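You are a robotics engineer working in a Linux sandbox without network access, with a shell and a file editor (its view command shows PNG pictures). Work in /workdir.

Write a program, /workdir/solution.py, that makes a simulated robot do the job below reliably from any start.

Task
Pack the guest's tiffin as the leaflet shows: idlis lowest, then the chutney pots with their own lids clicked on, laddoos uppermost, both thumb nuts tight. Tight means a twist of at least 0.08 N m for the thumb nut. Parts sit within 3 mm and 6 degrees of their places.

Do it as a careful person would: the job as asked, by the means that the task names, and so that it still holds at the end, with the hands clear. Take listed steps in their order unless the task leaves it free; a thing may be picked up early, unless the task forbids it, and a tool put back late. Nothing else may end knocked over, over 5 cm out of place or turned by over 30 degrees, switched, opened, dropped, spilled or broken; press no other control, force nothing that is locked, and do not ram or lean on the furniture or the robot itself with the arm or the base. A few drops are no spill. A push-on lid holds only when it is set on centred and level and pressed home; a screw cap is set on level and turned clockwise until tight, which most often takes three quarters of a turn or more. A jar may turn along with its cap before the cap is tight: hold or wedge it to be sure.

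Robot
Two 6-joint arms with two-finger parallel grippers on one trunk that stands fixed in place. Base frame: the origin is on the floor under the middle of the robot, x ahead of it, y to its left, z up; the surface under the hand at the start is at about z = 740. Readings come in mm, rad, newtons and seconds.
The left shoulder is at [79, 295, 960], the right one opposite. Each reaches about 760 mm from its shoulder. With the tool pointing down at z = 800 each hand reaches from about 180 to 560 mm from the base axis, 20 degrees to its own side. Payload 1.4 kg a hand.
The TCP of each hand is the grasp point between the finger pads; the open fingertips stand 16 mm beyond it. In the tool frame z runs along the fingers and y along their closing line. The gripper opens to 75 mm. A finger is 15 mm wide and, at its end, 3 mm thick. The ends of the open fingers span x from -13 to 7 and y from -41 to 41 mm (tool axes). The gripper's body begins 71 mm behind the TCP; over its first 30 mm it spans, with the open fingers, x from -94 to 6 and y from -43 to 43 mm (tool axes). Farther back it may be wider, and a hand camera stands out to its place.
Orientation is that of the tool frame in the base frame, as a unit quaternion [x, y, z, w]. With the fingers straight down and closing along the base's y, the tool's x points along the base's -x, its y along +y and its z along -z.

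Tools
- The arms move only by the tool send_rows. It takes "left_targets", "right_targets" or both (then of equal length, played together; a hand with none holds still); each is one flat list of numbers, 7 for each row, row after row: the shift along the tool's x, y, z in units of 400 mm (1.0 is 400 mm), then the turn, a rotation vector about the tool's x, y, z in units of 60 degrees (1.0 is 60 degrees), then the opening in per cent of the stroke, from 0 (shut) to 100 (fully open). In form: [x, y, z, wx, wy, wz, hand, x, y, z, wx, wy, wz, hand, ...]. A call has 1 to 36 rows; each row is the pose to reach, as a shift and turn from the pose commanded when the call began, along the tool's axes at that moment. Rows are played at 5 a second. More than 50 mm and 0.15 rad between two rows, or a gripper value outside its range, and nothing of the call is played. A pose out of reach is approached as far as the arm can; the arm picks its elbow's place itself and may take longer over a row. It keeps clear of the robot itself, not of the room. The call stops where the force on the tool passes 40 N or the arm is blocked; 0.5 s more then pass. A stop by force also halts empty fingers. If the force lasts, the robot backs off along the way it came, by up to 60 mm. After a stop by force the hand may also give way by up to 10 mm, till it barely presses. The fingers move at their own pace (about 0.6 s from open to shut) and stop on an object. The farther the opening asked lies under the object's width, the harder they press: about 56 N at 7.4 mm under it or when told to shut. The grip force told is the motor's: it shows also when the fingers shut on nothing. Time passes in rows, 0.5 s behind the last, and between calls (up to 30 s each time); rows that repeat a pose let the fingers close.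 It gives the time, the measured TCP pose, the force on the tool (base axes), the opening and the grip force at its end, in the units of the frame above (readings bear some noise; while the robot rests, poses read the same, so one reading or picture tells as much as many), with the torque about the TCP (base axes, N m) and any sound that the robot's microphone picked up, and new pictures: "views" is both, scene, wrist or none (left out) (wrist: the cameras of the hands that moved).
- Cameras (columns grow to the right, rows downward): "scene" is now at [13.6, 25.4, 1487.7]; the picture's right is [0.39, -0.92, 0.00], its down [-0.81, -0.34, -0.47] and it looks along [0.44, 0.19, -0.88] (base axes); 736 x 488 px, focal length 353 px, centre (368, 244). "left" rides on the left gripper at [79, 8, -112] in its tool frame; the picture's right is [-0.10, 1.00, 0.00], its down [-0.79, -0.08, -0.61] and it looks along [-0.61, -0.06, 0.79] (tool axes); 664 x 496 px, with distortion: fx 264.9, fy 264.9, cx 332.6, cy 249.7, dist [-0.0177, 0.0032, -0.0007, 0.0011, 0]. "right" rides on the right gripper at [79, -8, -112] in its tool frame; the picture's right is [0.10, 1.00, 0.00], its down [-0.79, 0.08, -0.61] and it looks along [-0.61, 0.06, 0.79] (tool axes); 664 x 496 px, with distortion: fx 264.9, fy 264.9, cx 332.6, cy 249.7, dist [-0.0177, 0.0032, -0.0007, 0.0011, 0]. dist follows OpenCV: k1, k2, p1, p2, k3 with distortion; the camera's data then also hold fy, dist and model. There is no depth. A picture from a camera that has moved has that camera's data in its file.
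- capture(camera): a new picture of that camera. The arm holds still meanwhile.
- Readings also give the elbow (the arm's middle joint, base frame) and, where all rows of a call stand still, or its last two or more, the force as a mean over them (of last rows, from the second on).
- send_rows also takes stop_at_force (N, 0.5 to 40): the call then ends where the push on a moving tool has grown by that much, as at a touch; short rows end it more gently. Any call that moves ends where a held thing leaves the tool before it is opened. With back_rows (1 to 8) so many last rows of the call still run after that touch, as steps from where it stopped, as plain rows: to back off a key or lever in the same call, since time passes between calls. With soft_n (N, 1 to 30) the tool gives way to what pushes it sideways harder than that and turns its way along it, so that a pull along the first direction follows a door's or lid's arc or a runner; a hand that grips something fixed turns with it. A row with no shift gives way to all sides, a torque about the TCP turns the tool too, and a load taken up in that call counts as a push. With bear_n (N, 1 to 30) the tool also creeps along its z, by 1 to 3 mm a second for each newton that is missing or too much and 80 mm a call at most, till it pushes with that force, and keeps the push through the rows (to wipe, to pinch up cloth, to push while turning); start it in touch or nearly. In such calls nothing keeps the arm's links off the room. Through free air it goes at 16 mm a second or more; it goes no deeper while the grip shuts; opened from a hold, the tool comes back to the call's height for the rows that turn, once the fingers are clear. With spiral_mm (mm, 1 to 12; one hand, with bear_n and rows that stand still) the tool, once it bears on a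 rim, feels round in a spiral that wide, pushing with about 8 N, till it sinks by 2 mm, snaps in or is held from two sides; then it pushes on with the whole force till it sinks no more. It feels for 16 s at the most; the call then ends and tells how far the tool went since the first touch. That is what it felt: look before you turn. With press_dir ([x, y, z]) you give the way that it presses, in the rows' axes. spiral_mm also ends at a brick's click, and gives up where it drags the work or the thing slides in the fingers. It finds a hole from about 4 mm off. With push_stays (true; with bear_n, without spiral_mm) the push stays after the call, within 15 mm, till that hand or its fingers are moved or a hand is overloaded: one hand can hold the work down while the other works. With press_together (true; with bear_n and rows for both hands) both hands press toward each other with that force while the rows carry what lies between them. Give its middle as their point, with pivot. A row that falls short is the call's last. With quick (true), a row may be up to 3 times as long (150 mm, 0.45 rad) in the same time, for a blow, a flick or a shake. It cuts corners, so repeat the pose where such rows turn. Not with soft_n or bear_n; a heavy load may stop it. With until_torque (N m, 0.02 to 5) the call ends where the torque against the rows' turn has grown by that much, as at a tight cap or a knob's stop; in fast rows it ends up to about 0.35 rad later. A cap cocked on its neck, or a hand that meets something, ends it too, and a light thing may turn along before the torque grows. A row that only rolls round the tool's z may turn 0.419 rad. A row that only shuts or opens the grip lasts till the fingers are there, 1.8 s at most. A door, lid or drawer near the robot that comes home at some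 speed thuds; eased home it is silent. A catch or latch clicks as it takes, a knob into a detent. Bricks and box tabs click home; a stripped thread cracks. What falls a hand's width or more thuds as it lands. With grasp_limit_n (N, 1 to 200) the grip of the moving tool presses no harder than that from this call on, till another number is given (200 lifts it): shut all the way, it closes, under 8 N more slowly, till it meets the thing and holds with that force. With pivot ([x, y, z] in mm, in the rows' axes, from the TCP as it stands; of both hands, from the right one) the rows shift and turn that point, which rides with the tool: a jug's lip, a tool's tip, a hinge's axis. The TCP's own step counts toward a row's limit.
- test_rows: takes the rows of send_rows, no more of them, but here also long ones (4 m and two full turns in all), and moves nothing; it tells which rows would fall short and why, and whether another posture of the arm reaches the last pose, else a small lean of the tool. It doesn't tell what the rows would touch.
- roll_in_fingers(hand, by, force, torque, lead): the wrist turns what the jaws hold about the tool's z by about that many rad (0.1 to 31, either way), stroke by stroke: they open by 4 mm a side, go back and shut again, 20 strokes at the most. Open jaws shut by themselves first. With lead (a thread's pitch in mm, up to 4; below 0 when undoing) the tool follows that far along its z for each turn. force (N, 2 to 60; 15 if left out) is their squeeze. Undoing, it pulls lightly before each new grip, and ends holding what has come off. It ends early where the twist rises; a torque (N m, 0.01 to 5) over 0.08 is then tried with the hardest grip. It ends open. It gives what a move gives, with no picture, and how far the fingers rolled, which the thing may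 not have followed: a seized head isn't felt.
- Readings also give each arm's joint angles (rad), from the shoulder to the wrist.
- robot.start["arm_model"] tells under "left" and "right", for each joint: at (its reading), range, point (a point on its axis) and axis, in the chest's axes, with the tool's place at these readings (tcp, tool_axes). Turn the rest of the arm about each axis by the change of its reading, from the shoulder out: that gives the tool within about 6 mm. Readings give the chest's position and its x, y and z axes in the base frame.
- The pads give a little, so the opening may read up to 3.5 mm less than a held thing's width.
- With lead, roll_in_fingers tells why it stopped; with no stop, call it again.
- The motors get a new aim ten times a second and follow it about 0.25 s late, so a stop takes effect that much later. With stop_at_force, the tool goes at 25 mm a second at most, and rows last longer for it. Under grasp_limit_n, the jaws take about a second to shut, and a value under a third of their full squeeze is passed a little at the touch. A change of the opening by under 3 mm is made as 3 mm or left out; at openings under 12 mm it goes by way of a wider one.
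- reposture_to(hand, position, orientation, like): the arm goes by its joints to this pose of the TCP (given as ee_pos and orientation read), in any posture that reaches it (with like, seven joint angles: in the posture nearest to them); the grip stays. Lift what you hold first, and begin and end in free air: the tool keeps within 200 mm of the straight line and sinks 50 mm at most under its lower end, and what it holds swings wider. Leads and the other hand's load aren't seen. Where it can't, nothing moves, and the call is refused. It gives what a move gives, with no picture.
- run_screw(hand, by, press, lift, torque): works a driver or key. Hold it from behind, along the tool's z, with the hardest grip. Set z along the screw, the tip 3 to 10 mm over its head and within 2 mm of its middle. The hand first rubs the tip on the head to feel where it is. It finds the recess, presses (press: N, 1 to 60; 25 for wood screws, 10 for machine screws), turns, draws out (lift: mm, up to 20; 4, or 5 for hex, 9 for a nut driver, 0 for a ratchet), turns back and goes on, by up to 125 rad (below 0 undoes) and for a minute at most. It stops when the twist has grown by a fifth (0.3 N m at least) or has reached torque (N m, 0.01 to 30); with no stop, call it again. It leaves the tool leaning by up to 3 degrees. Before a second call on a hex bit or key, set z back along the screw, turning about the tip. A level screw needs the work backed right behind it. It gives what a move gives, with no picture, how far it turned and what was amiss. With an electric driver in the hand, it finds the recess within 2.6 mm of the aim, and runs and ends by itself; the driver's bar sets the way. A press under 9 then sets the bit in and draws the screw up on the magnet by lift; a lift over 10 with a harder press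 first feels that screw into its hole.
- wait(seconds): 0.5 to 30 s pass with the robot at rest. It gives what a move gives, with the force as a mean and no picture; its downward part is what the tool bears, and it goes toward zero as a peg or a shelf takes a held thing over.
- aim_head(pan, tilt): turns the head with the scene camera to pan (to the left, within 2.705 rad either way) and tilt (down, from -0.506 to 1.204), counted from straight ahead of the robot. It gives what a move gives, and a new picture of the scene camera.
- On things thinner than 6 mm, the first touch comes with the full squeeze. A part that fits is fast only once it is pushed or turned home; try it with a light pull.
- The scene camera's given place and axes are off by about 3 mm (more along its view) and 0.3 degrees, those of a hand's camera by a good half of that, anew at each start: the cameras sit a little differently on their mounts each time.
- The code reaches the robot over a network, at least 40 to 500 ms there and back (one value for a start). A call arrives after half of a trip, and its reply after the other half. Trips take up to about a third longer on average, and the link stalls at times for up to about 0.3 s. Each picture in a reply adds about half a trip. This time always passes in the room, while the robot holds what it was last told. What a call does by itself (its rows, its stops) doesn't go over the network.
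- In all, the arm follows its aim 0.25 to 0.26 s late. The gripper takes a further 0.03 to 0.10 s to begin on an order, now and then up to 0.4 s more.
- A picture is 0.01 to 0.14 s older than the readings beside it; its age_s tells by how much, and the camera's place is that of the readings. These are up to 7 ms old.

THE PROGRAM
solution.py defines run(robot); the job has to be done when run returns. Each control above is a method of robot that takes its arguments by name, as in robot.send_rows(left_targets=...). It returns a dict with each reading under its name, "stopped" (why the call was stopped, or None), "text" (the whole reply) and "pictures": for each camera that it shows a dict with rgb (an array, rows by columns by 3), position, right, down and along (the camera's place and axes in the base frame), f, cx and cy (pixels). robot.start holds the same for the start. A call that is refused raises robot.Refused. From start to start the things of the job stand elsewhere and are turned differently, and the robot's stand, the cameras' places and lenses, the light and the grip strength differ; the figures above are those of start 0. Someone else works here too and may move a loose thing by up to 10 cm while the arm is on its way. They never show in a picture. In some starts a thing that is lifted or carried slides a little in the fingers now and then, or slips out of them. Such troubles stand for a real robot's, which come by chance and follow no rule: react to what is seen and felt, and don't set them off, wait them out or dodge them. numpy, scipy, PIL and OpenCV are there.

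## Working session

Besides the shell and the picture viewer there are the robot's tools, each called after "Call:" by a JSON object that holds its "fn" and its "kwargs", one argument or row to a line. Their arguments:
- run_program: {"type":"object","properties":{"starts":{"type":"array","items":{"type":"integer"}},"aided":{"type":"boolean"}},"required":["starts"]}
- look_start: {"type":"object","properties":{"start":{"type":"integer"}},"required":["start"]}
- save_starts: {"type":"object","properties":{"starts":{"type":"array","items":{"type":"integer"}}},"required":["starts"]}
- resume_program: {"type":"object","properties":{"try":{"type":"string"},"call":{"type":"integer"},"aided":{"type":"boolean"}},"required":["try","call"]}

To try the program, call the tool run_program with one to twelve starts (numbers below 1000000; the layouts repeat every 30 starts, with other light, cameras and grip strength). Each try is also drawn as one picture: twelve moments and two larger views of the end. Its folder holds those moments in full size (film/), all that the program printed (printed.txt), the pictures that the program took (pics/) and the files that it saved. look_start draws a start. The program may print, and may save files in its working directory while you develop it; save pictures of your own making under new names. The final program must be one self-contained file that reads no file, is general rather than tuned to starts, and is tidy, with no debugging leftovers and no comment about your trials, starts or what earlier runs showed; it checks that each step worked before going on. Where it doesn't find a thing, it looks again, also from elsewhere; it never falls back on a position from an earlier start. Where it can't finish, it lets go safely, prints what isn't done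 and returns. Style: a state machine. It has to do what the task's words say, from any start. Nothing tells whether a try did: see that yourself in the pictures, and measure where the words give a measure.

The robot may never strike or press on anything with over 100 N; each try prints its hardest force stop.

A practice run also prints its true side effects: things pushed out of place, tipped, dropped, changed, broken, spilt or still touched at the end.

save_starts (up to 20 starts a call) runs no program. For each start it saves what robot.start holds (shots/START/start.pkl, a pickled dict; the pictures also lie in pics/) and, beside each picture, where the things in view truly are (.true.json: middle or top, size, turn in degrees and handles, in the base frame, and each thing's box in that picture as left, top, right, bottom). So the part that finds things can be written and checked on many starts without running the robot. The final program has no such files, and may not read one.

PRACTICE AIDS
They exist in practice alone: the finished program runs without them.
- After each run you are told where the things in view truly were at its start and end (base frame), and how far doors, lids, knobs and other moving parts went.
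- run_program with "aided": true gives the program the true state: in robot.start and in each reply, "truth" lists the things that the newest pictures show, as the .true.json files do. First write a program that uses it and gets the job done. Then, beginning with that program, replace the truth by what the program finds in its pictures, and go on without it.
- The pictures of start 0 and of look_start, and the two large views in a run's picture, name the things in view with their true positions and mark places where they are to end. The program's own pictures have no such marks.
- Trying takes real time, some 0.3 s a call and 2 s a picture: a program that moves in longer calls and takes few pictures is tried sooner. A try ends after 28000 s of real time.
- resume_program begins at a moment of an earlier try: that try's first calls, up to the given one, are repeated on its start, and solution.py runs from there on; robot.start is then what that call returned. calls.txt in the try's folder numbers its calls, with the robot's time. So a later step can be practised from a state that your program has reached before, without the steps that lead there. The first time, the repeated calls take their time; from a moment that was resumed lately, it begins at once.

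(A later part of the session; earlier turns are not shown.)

Call:
{"fn": "run_program", "kwargs": {
  "starts": [62,64,65,69,73,76,77,78,84,85,87,88],
  "aided": true
}}

```text
start 62: the program ran to its end; ended at 2415 s after 1185 calls; force stops 0; side effects: none; picture: runs/029_start62/film.png
truly, at the start (base frame, mm): tiffin frame middle [467.0, 232.0, 823.0], turned 118.0 degrees; tiffin tin middle [248.0, 378.0, 763.0], turned 107.0 degrees; tiffin tin middle [271.0, 571.0, 763.0], turned 0.0 degrees; tiffin tin middle [395.0, 415.0, 763.0], turned -90.0 degrees; tiffin lid middle [543.0, 606.0, 752.0], turned -101.0 degrees; tiffin handle middle [254.0, 119.0, 761.0], turned 1.0 degrees; small idli middle [462.0, 25.0, 754.0], turned -90.0 degrees; small idli middle [462.0, -55.0, 754.0], turned -90.0 degrees; small idli middle [462.0, -135.0, 754.0], turned -90.0 degrees; laddoo middle [386.0, 43.0, 759.0], turned -90.0 degrees; laddoo middle [386.0, -22.0, 759.0], turned -90.0 degrees; laddoo middle [386.0, -87.0, 759.0], turned -90.0 degrees; laddoo middle [386.0, -152.0, 759.0], turned -90.0 degrees; green chutney pot middle [243.0, 181.0, 754.0], turned -143.0 degrees; red chutney pot middle [214.0, -203.0, 754.0], turned 78.0 degrees; thumb nut middle [212.0, 23.0, 746.0], turned -98.0 degrees
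truly, at the end (base frame, mm): tiffin frame middle [295.0, 135.0, 823.0], turned 93.0 degrees; tiffin tin middle [295.0, 134.0, 808.0], turned 93.0 degrees; tiffin tin middle [294.0, 134.0, 848.0], turned -87.0 degrees; tiffin tin middle [296.0, 134.0, 768.0], turned -87.0 degrees; tiffin lid middle [295.0, 134.0, 877.0], turned -87.0 degrees; tiffin handle middle [295.0, 134.0, 911.0], turned 93.0 degrees; thumb nut middle [292.0, 199.0, 901.0], turned -103.0 degrees; thumb nut middle [298.0, 71.0, 901.0], turned -103.0 degrees

start 64: the program ran to its end; ended at 2875 s after 1130 calls; force stops 0; side effects: none; picture: runs/029_start64/film.png
truly, at the start (base frame, mm): tiffin frame middle [458.0, 129.0, 823.0], turned 93.0 degrees; tiffin tin middle [311.0, 310.0, 763.0], turned -86.0 degrees; tiffin tin middle [327.0, 516.0, 763.0], turned 71.0 degrees; tiffin tin middle [531.0, 315.0, 763.0], turned -94.0 degrees; tiffin lid middle [620.0, 476.0, 752.0], turned -179.0 degrees; tiffin handle middle [305.0, 140.0, 761.0], turned -90.0 degrees; small idli middle [567.0, -67.0, 754.0], turned -91.0 degrees; small idli middle [565.0, -147.0, 754.0], turned -91.0 degrees; small idli middle [563.0, -227.0, 754.0], turned -91.0 degrees; laddoo middle [492.0, -47.0, 759.0], turned -91.0 degrees; laddoo middle [490.0, -112.0, 759.0], turned -91.0 degrees; laddoo middle [488.0, -177.0, 759.0], turned -91.0 degrees; laddoo middle [487.0, -242.0, 759.0], turned -91.0 degrees; green chutney pot middle [382.0, -228.0, 754.0], turned -130.0 degrees; red chutney pot middle [302.0, -12.0, 754.0], turned 98.0 degrees; thumb nut middle [363.0, 135.0, 746.0], turned -112.0 degrees
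truly, at the end (base frame, mm): tiffin frame middle [321.0, -71.0, 823.0], turned 85.0 degrees; tiffin tin middle [321.0, -70.0, 768.0], turned -95.0 degrees; tiffin tin middle [320.0, -70.0, 808.0], turned -95.0 degrees; tiffin tin middle [321.0, -70.0, 848.0], turned -95.0 degrees; tiffin lid middle [321.0, -70.0, 877.0], turned -95.0 degrees; tiffin handle middle [320.0, -70.0, 911.0], turned -95.0 degrees; thumb nut middle [327.0, -7.0, 901.0], turned -127.0 degrees; thumb nut middle [315.0, -135.0, 901.0], turned -154.0 degrees

start 65: the program ran to its end; ended at 2704 s after 1370 calls; force stops 0; side effects: none; picture: runs/029_start65/film.png
truly, at the start (base frame, mm): tiffin frame middle [468.0, 86.0, 823.0], turned 98.0 degrees; tiffin tin middle [253.0, 259.0, 763.0], turned -109.0 degrees; tiffin tin middle [381.0, 566.0, 763.0], turned -148.0 degrees; tiffin tin middle [504.0, 273.0, 763.0], turned -134.0 degrees; tiffin lid middle [580.0, 494.0, 752.0], turned -16.0 degrees; tiffin handle middle [269.0, 102.0, 761.0], turned 18.0 degrees; small idli middle [532.0, -109.0, 754.0], turned -83.0 degrees; small idli middle [542.0, -188.0, 754.0], turned -83.0 degrees; small idli middle [551.0, -268.0, 754.0], turned -83.0 degrees; laddoo middle [455.0, -99.0, 759.0], turned -83.0 degrees; laddoo middle [462.0, -164.0, 759.0], turned -83.0 degrees; laddoo middle [470.0, -229.0, 759.0], turned -83.0 degrees; laddoo middle [477.0, -293.0, 759.0], turned -83.0 degrees; green chutney pot middle [344.0, -271.0, 754.0], turned -98.0 degrees; red chutney pot middle [247.0, 24.0, 754.0], turned 83.0 degrees; thumb nut middle [220.0, -104.0, 746.0], turned -109.0 degrees
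truly, at the end (base frame, mm): tiffin frame middle [371.0, 21.0, 823.0], turned 72.0 degrees; tiffin tin middle [371.0, 21.0, 848.0], turned 73.0 degrees; tiffin tin middle [371.0, 21.0, 768.0], turned 72.0 degrees; tiffin tin middle [371.0, 21.0, 808.0], turned 73.0 degrees; tiffin lid middle [371.0, 22.0, 877.0], turned 73.0 degrees; tiffin handle middle [371.0, 20.0, 911.0], turned 72.0 degrees; thumb nut middle [390.0, 82.0, 901.0], turned 107.0 degrees; thumb nut middle [352.0, -40.0, 901.0], turned -3.0 degrees

start 69: the program ran to its end; ended at 2282 s after 1018 calls; force stops 0; side effects: none; picture: runs/029_start69/film.png
truly, at the start (base frame, mm): tiffin frame middle [564.0, 114.0, 823.0], turned 89.0 degrees; tiffin tin middle [401.0, 337.0, 763.0], turned -97.0 degrees; tiffin tin middle [411.0, 505.0, 763.0], turned -162.0 degrees; tiffin lid middle [647.0, 555.0, 752.0], turned -68.0 degrees; tiffin handle middle [347.0, 131.0, 761.0], turned -94.0 degrees; small idli middle [588.0, -131.0, 754.0], turned -93.0 degrees; small idli middle [583.0, -210.0, 754.0], turned -93.0 degrees; small idli middle [578.0, -290.0, 754.0], turned -93.0 degrees; laddoo middle [513.0, -108.0, 759.0], turned -93.0 degrees; laddoo middle [509.0, -173.0, 759.0], turned -93.0 degrees; laddoo middle [505.0, -238.0, 759.0], turned -93.0 degrees; laddoo middle [502.0, -303.0, 759.0], turned -93.0 degrees; green chutney pot middle [379.0, -3.0, 754.0], turned -36.0 degrees; red chutney pot middle [392.0, -93.0, 754.0], turned 88.0 degrees; thumb nut middle [384.0, -210.0, 746.0], turned 176.0 degrees; thumb nut middle [644.0, 232.0, 746.0], turned 37.0 degrees
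truly, at the end (base frame, mm): tiffin frame middle [358.0, -40.0, 823.0], turned 76.0 degrees; tiffin tin middle [358.0, -40.0, 768.0], turned 77.0 degrees; tiffin tin middle [357.0, -39.0, 808.0], turned 76.0 degrees; tiffin tin middle [357.0, -41.0, 848.0], turned 76.0 degrees; tiffin lid middle [357.0, -40.0, 877.0], turned -104.0 degrees; tiffin handle middle [359.0, -41.0, 912.0], turned -104.0 degrees; thumb nut middle [373.0, 22.0, 901.0], turned 103.0 degrees; thumb nut middle [343.0, -102.0, 901.0], turned -67.0 degrees

start 73: the program ran to its end; ended at 2828 s after 1078 calls; force stops 0; side effects: none; picture: runs/029_start73/film.png
truly, at the start (base frame, mm): tiffin frame middle [398.0, 170.0, 823.0], turned -91.0 degrees; tiffin tin middle [290.0, 390.0, 763.0], turned -101.0 degrees; tiffin tin middle [302.0, 612.0, 763.0], turned 130.0 degrees; tiffin tin middle [478.0, 376.0, 763.0], turned -92.0 degrees; tiffin lid middle [576.0, 582.0, 752.0], turned 1.0 degrees; tiffin handle middle [230.0, 191.0, 761.0], turned -103.0 degrees; small idli middle [505.0, -78.0, 754.0], turned -100.0 degrees; small idli middle [490.0, -157.0, 754.0], turned -100.0 degrees; small idli middle [476.0, -235.0, 754.0], turned -100.0 degrees; laddoo middle [433.0, -47.0, 759.0], turned -100.0 degrees; laddoo middle [421.0, -111.0, 759.0], turned -100.0 degrees; laddoo middle [410.0, -175.0, 759.0], turned -100.0 degrees; laddoo middle [399.0, -239.0, 759.0], turned -100.0 degrees; green chutney pot middle [546.0, 236.0, 754.0], turned 66.0 degrees; red chutney pot middle [542.0, 68.0, 754.0], turned -39.0 degrees; thumb nut middle [242.0, -100.0, 746.0], turned 17.0 degrees
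truly, at the end (base frame, mm): tiffin frame middle [309.0, 5.0, 823.0], turned -94.0 degrees; tiffin tin middle [310.0, 4.0, 848.0], turned 86.0 degrees; tiffin tin middle [309.0, 4.0, 808.0], turned 86.0 degrees; tiffin tin middle [309.0, 4.0, 768.0], turned -94.0 degrees; tiffin lid middle [310.0, 5.0, 877.0], turned 86.0 degrees; tiffin handle middle [309.0, 5.0, 911.0], turned 85.0 degrees; thumb nut middle [304.0, -59.0, 901.0], turned 23.0 degrees; thumb nut middle [314.0, 68.0, 901.0], turned 146.0 degrees

start 76: the program ran to its end; ended at 2286 s after 1055 calls; force stops 0; side effects: none; picture: runs/029_start76/film.png
truly, at the start (base frame, mm): tiffin frame middle [415.0, 172.0, 823.0], turned 91.0 degrees; tiffin tin middle [293.0, 362.0, 763.0], turned -89.0 degrees; tiffin tin middle [315.0, 556.0, 763.0], turned -119.0 degrees; tiffin tin middle [485.0, 353.0, 763.0], turned -79.0 degrees; tiffin lid middle [635.0, 562.0, 752.0], turned -138.0 degrees; tiffin handle middle [219.0, 138.0, 761.0], turned -92.0 degrees; small idli middle [502.0, -56.0, 754.0], turned -92.0 degrees; small idli middle [500.0, -136.0, 754.0], turned -92.0 degrees; small idli middle [498.0, -216.0, 754.0], turned -92.0 degrees; laddoo middle [427.0, -36.0, 759.0], turned -92.0 degrees; laddoo middle [425.0, -101.0, 759.0], turned -92.0 degrees; laddoo middle [423.0, -166.0, 759.0], turned -92.0 degrees; laddoo middle [421.0, -231.0, 759.0], turned -92.0 degrees; green chutney pot middle [273.0, -166.0, 754.0], turned 178.0 degrees; red chutney pot middle [387.0, 44.0, 754.0], turned -10.0 degrees; thumb nut middle [317.0, 51.0, 746.0], turned -116.0 degrees
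truly, at the end (base frame, mm): tiffin frame middle [301.0, -30.0, 823.0], turned 79.0 degrees; tiffin tin middle [301.0, -31.0, 808.0], turned -101.0 degrees; tiffin tin middle [300.0, -30.0, 848.0], turned 79.0 degrees; tiffin tin middle [300.0, -31.0, 768.0], turned -101.0 degrees; tiffin lid middle [300.0, -31.0, 877.0], turned 79.0 degrees; tiffin handle middle [300.0, -31.0, 911.0], turned -101.0 degrees; thumb nut middle [313.0, 33.0, 901.0], turned -107.0 degrees; thumb nut middle [289.0, -93.0, 901.0], turned -12.0 degrees

start 77: the program ran to its end; ended at 2801 s after 1381 calls; force stops 0; side effects: none; picture: runs/029_start77/film.png
truly, at the start (base frame, mm): tiffin frame middle [524.0, 80.0, 823.0], turned 164.0 degrees; tiffin tin middle [360.0, 314.0, 763.0], turned -72.0 degrees; tiffin tin middle [459.0, 510.0, 763.0], turned 84.0 degrees; tiffin tin middle [511.0, 307.0, 763.0], turned -90.0 degrees; tiffin handle middle [381.0, 114.0, 761.0], turned 113.0 degrees; small idli middle [573.0, -101.0, 754.0], turned -90.0 degrees; small idli middle [572.0, -181.0, 754.0], turned -90.0 degrees; small idli middle [572.0, -261.0, 754.0], turned -90.0 degrees; laddoo middle [497.0, -82.0, 759.0], turned -90.0 degrees; laddoo middle [497.0, -147.0, 759.0], turned -90.0 degrees; laddoo middle [496.0, -212.0, 759.0], turned -90.0 degrees; laddoo middle [496.0, -277.0, 759.0], turned -90.0 degrees; green chutney pot middle [408.0, -296.0, 754.0], turned -129.0 degrees; red chutney pot middle [366.0, -182.0, 754.0], turned -93.0 degrees; thumb nut middle [282.0, -75.0, 746.0], turned -178.0 degrees; thumb nut middle [280.0, -218.0, 746.0], turned 32.0 degrees
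truly, at the end (base frame, mm): tiffin frame middle [340.0, -50.0, 823.0], turned 62.0 degrees; tiffin tin middle [341.0, -49.0, 768.0], turned 63.0 degrees; tiffin tin middle [341.0, -50.0, 848.0], turned -118.0 degrees; tiffin tin middle [341.0, -50.0, 808.0], turned 62.0 degrees; tiffin lid middle [341.0, -51.0, 877.0], turned 62.0 degrees; tiffin handle middle [340.0, -50.0, 912.0], turned 61.0 degrees; thumb nut middle [371.0, 7.0, 901.0], turned -114.0 degrees; thumb nut middle [310.0, -106.0, 901.0], turned 5.0 degrees

start 78: the program ran to its end; ended at 2487 s after 1188 calls; force stops 0; side effects: none; picture: runs/029_start78/film.png
truly, at the start (base frame, mm): tiffin frame middle [377.0, 207.0, 823.0], turned 5.0 degrees; tiffin tin middle [279.0, 341.0, 763.0], turned -3.0 degrees; tiffin tin middle [339.0, 589.0, 763.0], turned -162.0 degrees; tiffin tin middle [443.0, 360.0, 763.0], turned -91.0 degrees; tiffin lid middle [552.0, 536.0, 752.0], turned 13.0 degrees; tiffin handle middle [306.0, 104.0, 761.0], turned -2.0 degrees; small idli middle [520.0, -56.0, 754.0], turned -80.0 degrees; small idli middle [533.0, -135.0, 754.0], turned -80.0 degrees; small idli middle [546.0, -213.0, 754.0], turned -80.0 degrees; laddoo middle [442.0, -50.0, 759.0], turned -80.0 degrees; laddoo middle [453.0, -115.0, 759.0], turned -80.0 degrees; laddoo middle [463.0, -179.0, 759.0], turned -80.0 degrees; laddoo middle [474.0, -243.0, 759.0], turned -80.0 degrees; green chutney pot middle [543.0, 139.0, 754.0], turned -118.0 degrees; red chutney pot middle [339.0, -13.0, 754.0], turned -26.0 degrees; thumb nut middle [465.0, 40.0, 746.0], turned -127.0 degrees
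truly, at the end (base frame, mm): tiffin frame middle [290.0, 18.0, 823.0], turned -118.0 degrees; tiffin tin middle [290.0, 17.0, 848.0], turned -117.0 degrees; tiffin tin middle [290.0, 16.0, 768.0], turned 62.0 degrees; tiffin tin middle [290.0, 17.0, 808.0], turned -117.0 degrees; tiffin lid middle [290.0, 18.0, 877.0], turned -117.0 degrees; tiffin handle middle [290.0, 18.0, 911.0], turned -117.0 degrees; thumb nut middle [320.0, 75.0, 901.0], turned -122.0 degrees; thumb nut middle [260.0, -39.0, 901.0], turned -25.0 degrees

start 84: the program ran to its end; ended at 3139 s after 1462 calls; force stops 0; side effects: none; picture: runs/029_start84/film.png
truly, at the start (base frame, mm): tiffin frame middle [375.0, 240.0, 823.0], turned -90.0 degrees; tiffin tin middle [262.0, 428.0, 763.0], turned 168.0 degrees; tiffin tin middle [290.0, 665.0, 763.0], turned -25.0 degrees; tiffin tin middle [494.0, 410.0, 763.0], turned 172.0 degrees; tiffin lid middle [624.0, 595.0, 752.0], turned 99.0 degrees; tiffin handle middle [234.0, 90.0, 761.0], turned -3.0 degrees; small idli middle [462.0, 25.0, 754.0], turned -90.0 degrees; small idli middle [462.0, -55.0, 754.0], turned -90.0 degrees; small idli middle [462.0, -135.0, 754.0], turned -90.0 degrees; laddoo middle [386.0, 43.0, 759.0], turned -90.0 degrees; laddoo middle [386.0, -22.0, 759.0], turned -90.0 degrees; laddoo middle [386.0, -87.0, 759.0], turned -90.0 degrees; laddoo middle [386.0, -152.0, 759.0], turned -90.0 degrees; green chutney pot middle [536.0, -256.0, 754.0], turned -179.0 degrees; red chutney pot middle [218.0, -242.0, 754.0], turned -135.0 degrees; thumb nut middle [281.0, -54.0, 746.0], turned -171.0 degrees
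truly, at the end (base frame, mm): tiffin frame middle [287.0, 108.0, 823.0], turned -96.0 degrees; tiffin tin middle [286.0, 109.0, 848.0], turned 84.0 degrees; tiffin tin middle [287.0, 109.0, 808.0], turned -95.0 degrees; tiffin tin middle [287.0, 108.0, 768.0], turned 85.0 degrees; tiffin lid middle [286.0, 108.0, 877.0], turned 85.0 degrees; tiffin handle middle [286.0, 107.0, 911.0], turned -96.0 degrees; thumb nut middle [293.0, 172.0, 901.0], turned -66.0 degrees; thumb nut middle [280.0, 44.0, 901.0], turned 132.0 degrees; snack platter middle [425.0, -55.0, 744.0], turned -90.0 degrees; tiffin leaflet middle [697.0, 210.0, 873.0], turned -87.0 degrees

start 85: the program ran to its end; ended at 3049 s after 1230 calls; force stops 0; side effects: none; picture: runs/029_start85/film.png
truly, at the start (base frame, mm): tiffin frame middle [425.0, 240.0, 823.0], turned -90.0 degrees; tiffin tin middle [310.0, 434.0, 763.0], turned 55.0 degrees; tiffin tin middle [301.0, 636.0, 763.0], turned 99.0 degrees; tiffin tin middle [552.0, 305.0, 763.0], turned 93.0 degrees; tiffin lid middle [472.0, 683.0, 752.0], turned -180.0 degrees; tiffin handle middle [257.0, 231.0, 761.0], turned -84.0 degrees; small idli middle [500.0, 7.0, 754.0], turned -78.0 degrees; small idli middle [516.0, -71.0, 754.0], turned -78.0 degrees; small idli middle [532.0, -149.0, 754.0], turned -78.0 degrees; laddoo middle [422.0, 9.0, 759.0], turned -78.0 degrees; laddoo middle [435.0, -54.0, 759.0], turned -78.0 degrees; laddoo middle [448.0, -118.0, 759.0], turned -78.0 degrees; laddoo middle [461.0, -182.0, 759.0], turned -78.0 degrees; green chutney pot middle [241.0, -175.0, 754.0], turned -74.0 degrees; red chutney pot middle [305.0, -108.0, 754.0], turned -6.0 degrees; thumb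 nut middle [373.0, 114.0, 746.0], turned 8.0 degrees
truly, at the end (base frame, mm): tiffin frame middle [307.0, -19.0, 823.0], turned -90.0 degrees; tiffin tin middle [307.0, -20.0, 768.0], turned -90.0 degrees; tiffin tin middle [307.0, -20.0, 808.0], turned -90.0 degrees; tiffin tin middle [306.0, -19.0, 848.0], turned 90.0 degrees; tiffin lid middle [306.0, -19.0, 877.0], turned -90.0 degrees; tiffin handle middle [306.0, -20.0, 912.0], turned -90.0 degrees; thumb nut middle [301.0, -67.0, 906.0], turned 23.0 degrees; thumb nut middle [306.0, 45.0, 907.0], turned 119.0 degrees; snack platter middle [480.0, -79.0, 744.0], turned -78.0 degrees

start 87: the program ran to its end; ended at 1189 s after 505 calls; force stops 0; side effects: none; picture: runs/029_start87/film.png
truly, at the start (base frame, mm): tiffin frame middle [505.0, 156.0, 823.0], turned 64.0 degrees; tiffin tin middle [255.0, 373.0, 763.0], turned -27.0 degrees; tiffin tin middle [365.0, 583.0, 763.0], turned -90.0 degrees; tiffin tin middle [455.0, 352.0, 763.0], turned -70.0 degrees; tiffin lid middle [594.0, 557.0, 752.0], turned -120.0 degrees; tiffin handle middle [235.0, 129.0, 761.0], turned 116.0 degrees; small idli middle [557.0, -34.0, 754.0], turned -101.0 degrees; small idli middle [542.0, -113.0, 754.0], turned -101.0 degrees; small idli middle [527.0, -191.0, 754.0], turned -101.0 degrees; laddoo middle [486.0, -2.0, 759.0], turned -101.0 degrees; laddoo middle [474.0, -66.0, 759.0], turned -101.0 degrees; laddoo middle [461.0, -130.0, 759.0], turned -101.0 degrees; laddoo middle [449.0, -194.0, 759.0], turned -101.0 degrees; green chutney pot middle [198.0, 16.0, 754.0], turned -60.0 degrees; red chutney pot middle [267.0, -162.0, 754.0], turned 30.0 degrees; thumb nut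 middle [290.0, -249.0, 746.0], turned -43.0 degrees
truly, at the end (base frame, mm): tiffin frame middle [338.0, -29.0, 823.0], turned 74.0 degrees; tiffin tin middle [255.0, 373.0, 763.0], turned -27.0 degrees; tiffin tin middle [365.0, 583.0, 763.0], turned -90.0 degrees; tiffin tin middle [337.0, -29.0, 768.0], turned -106.0 degrees; tiffin lid middle [594.0, 557.0, 752.0], turned -120.0 degrees; tiffin handle middle [235.0, 129.0, 761.0], turned 116.0 degrees; small idli middle [357.0, -10.0, 759.0], turned -148.0 degrees; small idli middle [317.0, -24.0, 759.0], turned -25.0 degrees; small idli middle [345.0, -56.0, 759.0], turned -102.0 degrees; laddoo middle [486.0, -2.0, 759.0], turned -101.0 degrees; laddoo middle [474.0, -66.0, 759.0], turned -101.0 degrees; laddoo middle [461.0, -130.0, 759.0], turned -101.0 degrees; laddoo middle [449.0, -194.0, 759.0], turned -101.0 degrees; green chutney pot middle [198.0, 16.0, 754.0], turned -60.0 degrees; red chutney pot middle [267.0, -162.0, 754.0], turned 30.0 degrees; thumb nut middle [290.0, -249.0, 746.0], turned -43.0 degrees

start 88: the program ran to its end; ended at 2790 s after 1156 calls; force stops 0; side effects: none; picture: runs/029_start88/film.png
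truly, at the start (base frame, mm): tiffin frame middle [534.0, -5.0, 823.0], turned 169.0 degrees; tiffin tin middle [340.0, 215.0, 763.0], turned -90.0 degrees; tiffin tin middle [428.0, 468.0, 763.0], turned 130.0 degrees; tiffin tin middle [519.0, 210.0, 763.0], turned 34.0 degrees; tiffin lid middle [678.0, 411.0, 752.0], turned 35.0 degrees; tiffin handle middle [250.0, 184.0, 761.0], turned -85.0 degrees; small idli middle [555.0, -155.0, 754.0], turned -83.0 degrees; small idli middle [565.0, -234.0, 754.0], turned -83.0 degrees; small idli middle [575.0, -314.0, 754.0], turned -83.0 degrees; laddoo middle [478.0, -146.0, 759.0], turned -83.0 degrees; laddoo middle [485.0, -211.0, 759.0], turned -83.0 degrees; laddoo middle [493.0, -275.0, 759.0], turned -83.0 degrees; laddoo middle [501.0, -340.0, 759.0], turned -83.0 degrees; green chutney pot middle [359.0, -305.0, 754.0], turned 163.0 degrees; red chutney pot middle [385.0, -124.0, 754.0], turned 92.0 degrees; thumb nut middle [359.0, 1.0, 746.0], turned -104.0 degrees
truly, at the end (base frame, mm): tiffin frame middle [363.0, 20.0, 823.0], turned 65.0 degrees; tiffin tin middle [364.0, 20.0, 768.0], turned -115.0 degrees; tiffin tin middle [362.0, 20.0, 848.0], turned -115.0 degrees; tiffin tin middle [363.0, 20.0, 808.0], turned -114.0 degrees; tiffin lid middle [362.0, 20.0, 877.0], turned -115.0 degrees; tiffin handle middle [362.0, 20.0, 912.0], turned -115.0 degrees; thumb nut middle [389.0, 78.0, 901.0], turned -79.0 degrees; thumb nut middle [336.0, -38.0, 901.0], turned 133.0 degrees
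```

```bash
cd /workdir
for r in runs/029_*; do echo "--- $r $(grep END $r/out.txt)"; grep -nE "Setback|Error|Not done|STOP|heard" $r/out.txt | grep -v "torque grew" | grep -v "heard: snap" | sed 's/stopped in row//; s/the commanded pose is now the measured one//' | cut -c1-150; done; cat /tmp/dry_a.txt | cut -c1-330
```

```text
--- runs/029_start62 END clock 2415.2 cpu 243 real 5812
67:Setback: the tin has moved
178:Setback: the idli does not sit right
180:Setback: the idli does not sit right
--- runs/029_start64 END clock 2875.1 cpu 240 real 6640
36:Setback: the fingers do not get down to the red pot lid
600:Setback: the thumb nut does not sit right
--- runs/029_start65 END clock 2703.8 cpu 270 real 6574
132:Setback: the idli does not sit right
165:Setback: the idli does not sit right
224:Setback: the idli does not sit right
612:Setback: the handle does not sit right
737:Setback: the thumb nut does not sit right
--- runs/029_start69 END clock 2282.0 cpu 211 real 5520
--- runs/029_start73 END clock 2827.9 cpu 242 real 6415
142:Setback: the idli does not sit right
--- runs/029_start76 END clock 2286.4 cpu 249 real 5596
352:Setback: the laddoo is not to be seen
478:   #661 STOP  17 (right hand): the held thing left the tool; 
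479:Setback: the right hand was stopped:  17 (right hand): the held thing left the tool; 
--- runs/029_start77 END clock 2801.0 cpu 321 real 6965
165:Setback: the idli does not sit right
176:Setback: the fingers do not get down to the idli
188:Setback: the fingers do not get down to the idli
200:Setback: the fingers do not get down to the idli
212:Setback: the fingers do not get down to the idli
244:Setback: the idli does not sit right
275:Setback: the idli does not sit right
311:Setback: the idli does not sit right
313:Setback: the idli does not sit right
373:Setback: the idli does not sit right
404:Setback: the idli does not sit right
715:Setback: the lid is not to be seen
775:Setback: the handle does not sit right
--- runs/029_start78 END clock 2487.2 cpu 257 real 5985
163:Setback: the idli does not sit right
173:Setback: the fingers do not get down to the idli
185:Setback: the fingers do not get down to the idli
197:Setback: the fingers do not get down to the idli
362:Setback: the green pot lid has moved
--- runs/029_start84 END clock 3139.0 cpu 337 real 7768
127:Setback: the idli does not sit right
137:Setback: the fingers do not get down to the idli
164:Setback: the idli does not sit right
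174:Setback: the fingers do not get down to the idli
186:Setback: the fingers do not get down to the idli
198:Setback: the fingers do not get down to the idli
264:Setback: the idli does not sit right
296:Setback: the idli does not sit right
325:Setback: the idli does not sit right
357:Setback: the idli does not sit right
513:Setback: the green pot does not sit right
569:Setback: the red pot does not sit right
633:   #862 STOP  4 (left hand): the held thing left the tool; 
634:Setback: the left hand was stopped:  4 (left hand): the held thing left the tool; 
739:Setback: the laddoo does not sit right
--- runs/029_start85 END clock 3048.9 cpu 291 real 6737
164:Setback: the idli does not sit right
198:Setback: the idli does not sit right
208:Setback: the fingers do not get down to the idli
239:Setback: something is in the way of the idli
273:Setback: the idli does not sit right
283:Setback: the fingers do not get down to the idli
715:Setback: the thumb nut does not sit right
789:Setback: the thumb nut is not where it was put
815:Setback: the thumb nut is nowhere to be seen
841:Setback: the thumb nut is nowhere to be seen
--- runs/029_start87 END clock 1188.6 cpu 176 real 2408
188:Setback: the idli does not sit right
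222:Setback: the idli does not sit right
235:Setback: the idli has slipped out
261:Setback: the idli is nowhere to be seen
287:Setback: the idli is nowhere to be seen
313:Setback: the idli is nowhere to be seen
315:Not done: putting in the idli
316:Not done: putting in the tin
317:Not done: putting in the green pot
318:Not done: putting in the red pot
319:Not done: putting in the green pot lid
320:Not done: putting in the red pot lid
321:Not done: putting in the tin
322:Not done: putting in the laddoo
323:Not done: putting in the laddoo
324:Not done: putting in the laddoo
325:Not done: putting in the laddoo
326:Not done: putting in the lid
327:Not done: putting in the handle
328:Not done: putting in the thumb nut
329:Not done: putting in the thumb nut
330:Not done: tightening a thumb nut
331:Not done: tightening a thumb nut
--- runs/029_start88 END clock 2789.3 cpu 215 real 6880
269:Setback: the red pot does not sit right
271:Setback: the green pot does not sit right
480:Setback: the laddoo does not sit right
027_start6 *rc:r0/1 F:l8/1@320,0,90 T:l16/2 i:r0/6 *i:l32/3 i:l0/6 i:r0/3 T:l16/2 *gp:l24/2 gp:l0/1 rp:l24/3 gc:r0/3 rc:r16/4 T:l16/2 d:r0/3 d:l32/5 d:l32/5 d:r32/6 *L:l32/10 *L:l0/8 L:l0/8 H:l8/1 n:l0/1 n:r0/1 s17 s17 s17 131s
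027_start8 *rp:l0/1 F:l0/0@310,-70,90 T:l16/2 i:r0/6 *i:l24/2 i:l0/7 i:r0/3 T:l16/2 gp:r0/2 rp:l0/3 gc:r0/4 rc:r16/4 T:l16/2 d:r0/3 d:l32/5 d:l32/5 d:r32/6 *L:l16/9 *L:r32/10 L:r0/8 H:r8/5 n:l0/1 n:l24/2 s14 s12 s14 175s
027_start11 *gp:r0/1 *gc:l0/1 F:l0/0@320,-60,90 T:l16/2 i:r0/6 *i:r45/4 i:l0/7 *i:r24/2 i:r0/2 T:l16/2 gp:r0/1 rp:r24/3 gc:l0/4 rc:r16/4 T:l16/2 d:r0/3 d:l32/5 d:r32/5 d:r32/6 *L:l24/10 *L:r24/10 L:r0/8 H:l16/1 n:l0/1 n:r0/1 s20 s16 s20 113s
027_start12 *gp:r0/1 *rc:l32/4 F:l8/1@340,-20,75 T:l16/2 i:r0/6 *i:l39/3 i:l0/6 i:r0/3 T:l16/2 gp:r0/1 rp:r0/2 *gc:l39/3 gc:r0/3 rc:l24/4 T:l16/2 d:r0/3 d:r8/5 d:l32/5 d:r32/6 *L:l39/10 *L:r0/8 L:r0/8 H:l16/1 n:l0/2 *n:r45/3 n:r0/1 s15 s18 s15 101s
028_start15 *n:r16/2 *gp:l39/3 F:l0/1@310,-10,90 T:l16/2 i:r0/6 *i:r39/3 i:l0/6 i:r0/3 T:l16/2 *gp:l24/2 gp:l0/2 rp:r24/4 gc:r0/4 rc:r16/4 T:l16/2 d:r0/3 d:r8/5 d:r32/6 d:r32/6 *L:l45/13 *L:r0/8 L:r0/8 H:l0/2 n:l0/2 n:r0/1 s14 s14 s14 126s
028_start21 *n:r0/2 *gc:r0/1 *H:r48/10 F:l16/2@310,10,90 T:l16/2 i:r0/6 *i:l39/3 i:l0/6 i:r0/3 T:l16/2 gp:r0/2 rp:r24/4 gc:r0/4 rc:l16/4 T:l16/2 d:r0/3 d:l32/5 d:r32/6 d:r32/6 *L:l32/10 *L:r0/8 L:r0/8 H:r32/2 n:l0/2 n:r0/1 s14 s14 s14 149s
027_start2 *gp:l0/1 *H:r8/12 F:l0/0@300,130,-90 T:l16/2 i:l0/6 i:l16/9 i:r0/6 T:l16/2 gp:l24/7 *rp:l45/8 rp:l0/6 gc:l16/4 DRAG-rc rc:l0/7 T:l16/2 d:l32/4 d:l8/5 d:l0/7 d:l24/7 *L:l32/10 *L:l0/8 L:l0/8 H:l24/2 n:r24/3 *n:l0/11 n:l0/1 s19 s12 s19 138s
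028_start24 DRAG-H *H:l21/14 F:l0/0@290,100,-105 T:l16/2 i:l0/6 i:l16/11 i:r0/4 T:l16/2 gp:r24/11 *rp:l51/6 rp:l0/6 gc:l16/5 rc:l0/6 T:l16/2 d:l32/4 d:l8/5 d:r32/5 d:l24/7 *L:l45/11 *L:l0/8 L:l0/8 *H:l45/3 H:l0/0 n:l0/1 n:l0/1 s18 s13 s18 129s
028_start17 *n:l0/1 F:l0/1@340,-50,75 T:l16/2 i:r0/6 *i:l45/3 i:l0/7 i:r0/3 T:l16/2 gp:r0/1 rp:r0/3 gc:r0/3 rc:r16/4 T:l16/2 d:r0/3 d:r8/5 d:l32/5 d:r32/6 *L:l45/11 *L:r32/10 L:r0/8 H:l16/1 n:l8/2 n:r0/1 s15 s18 s15 111s
```

```bash
cd /workdir; cat dev/food.py; grep -n "RING\|TIN_FLOOR\b.*=" src/03_shapes.py
```

```text
import pickle,sys,re,numpy as np
np.set_printoptions(precision=1,suppress=True,linewidth=170)
for run in sys.argv[1:]:
    log=pickle.load(open(f'runs/{run}/log.pkl','rb')); last={}
    print('---',run)
    for n,(name,kw,r) in enumerate(log):
        T=r.get('truth') if r.get('pictures') else None
        if not T: continue
        fr=[t for t in T if t['name']=='tiffin frame']
        if not fr: continue
        fr=fr[0]; c=np.array(fr['centre'][:2]); a=np.radians(fr['yaw']); R=np.array([[np.cos(a),np.sin(a)],[-np.sin(a),np.cos(a)]])
        tins=[t for t in T if t['name']=='tiffin tin' and np.hypot(*(t['centre'][:2]-c))<4 and t['foot_top_z'][0]<828]
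        if not tins: continue
        top=max(tins,key=lambda t:t['centre'][2]); c=np.array(top['centre'][:2]); z0=top['foot_top_z'][0]
        S=[]
        for t in T:
            if t['name'] in('small idli','laddoo') or 'chutney' in t['name']:
                d=R@(t['centre'][:2]-c)
                if np.hypot(*d)<50 and 0<t['foot_top_z'][0]-z0<7: S.append((round(np.hypot(*d),1),round(np.degrees(np.arctan2(d[1],d[0]))),t['foot_top_z'][0]-z0,t['tilt']))
        key=[(round(s[0]/1.5),round(s[1]/5)) for s in S]
        if S and key!=last: print(n,' '.join('(r%.1f a%d z%d t%d)'%s for s in S))
        last=key
11:TIN_SEAT, TIN_PITCH, TIN_FLOOR, CAP_SEAT = 5.4, 40.0, 3.6, 21.5
16:IDLI_RING, POT_RING, LADDOO_RING = 26.0, 23.0, 26.5     # of their places, from the middle of a tin
```

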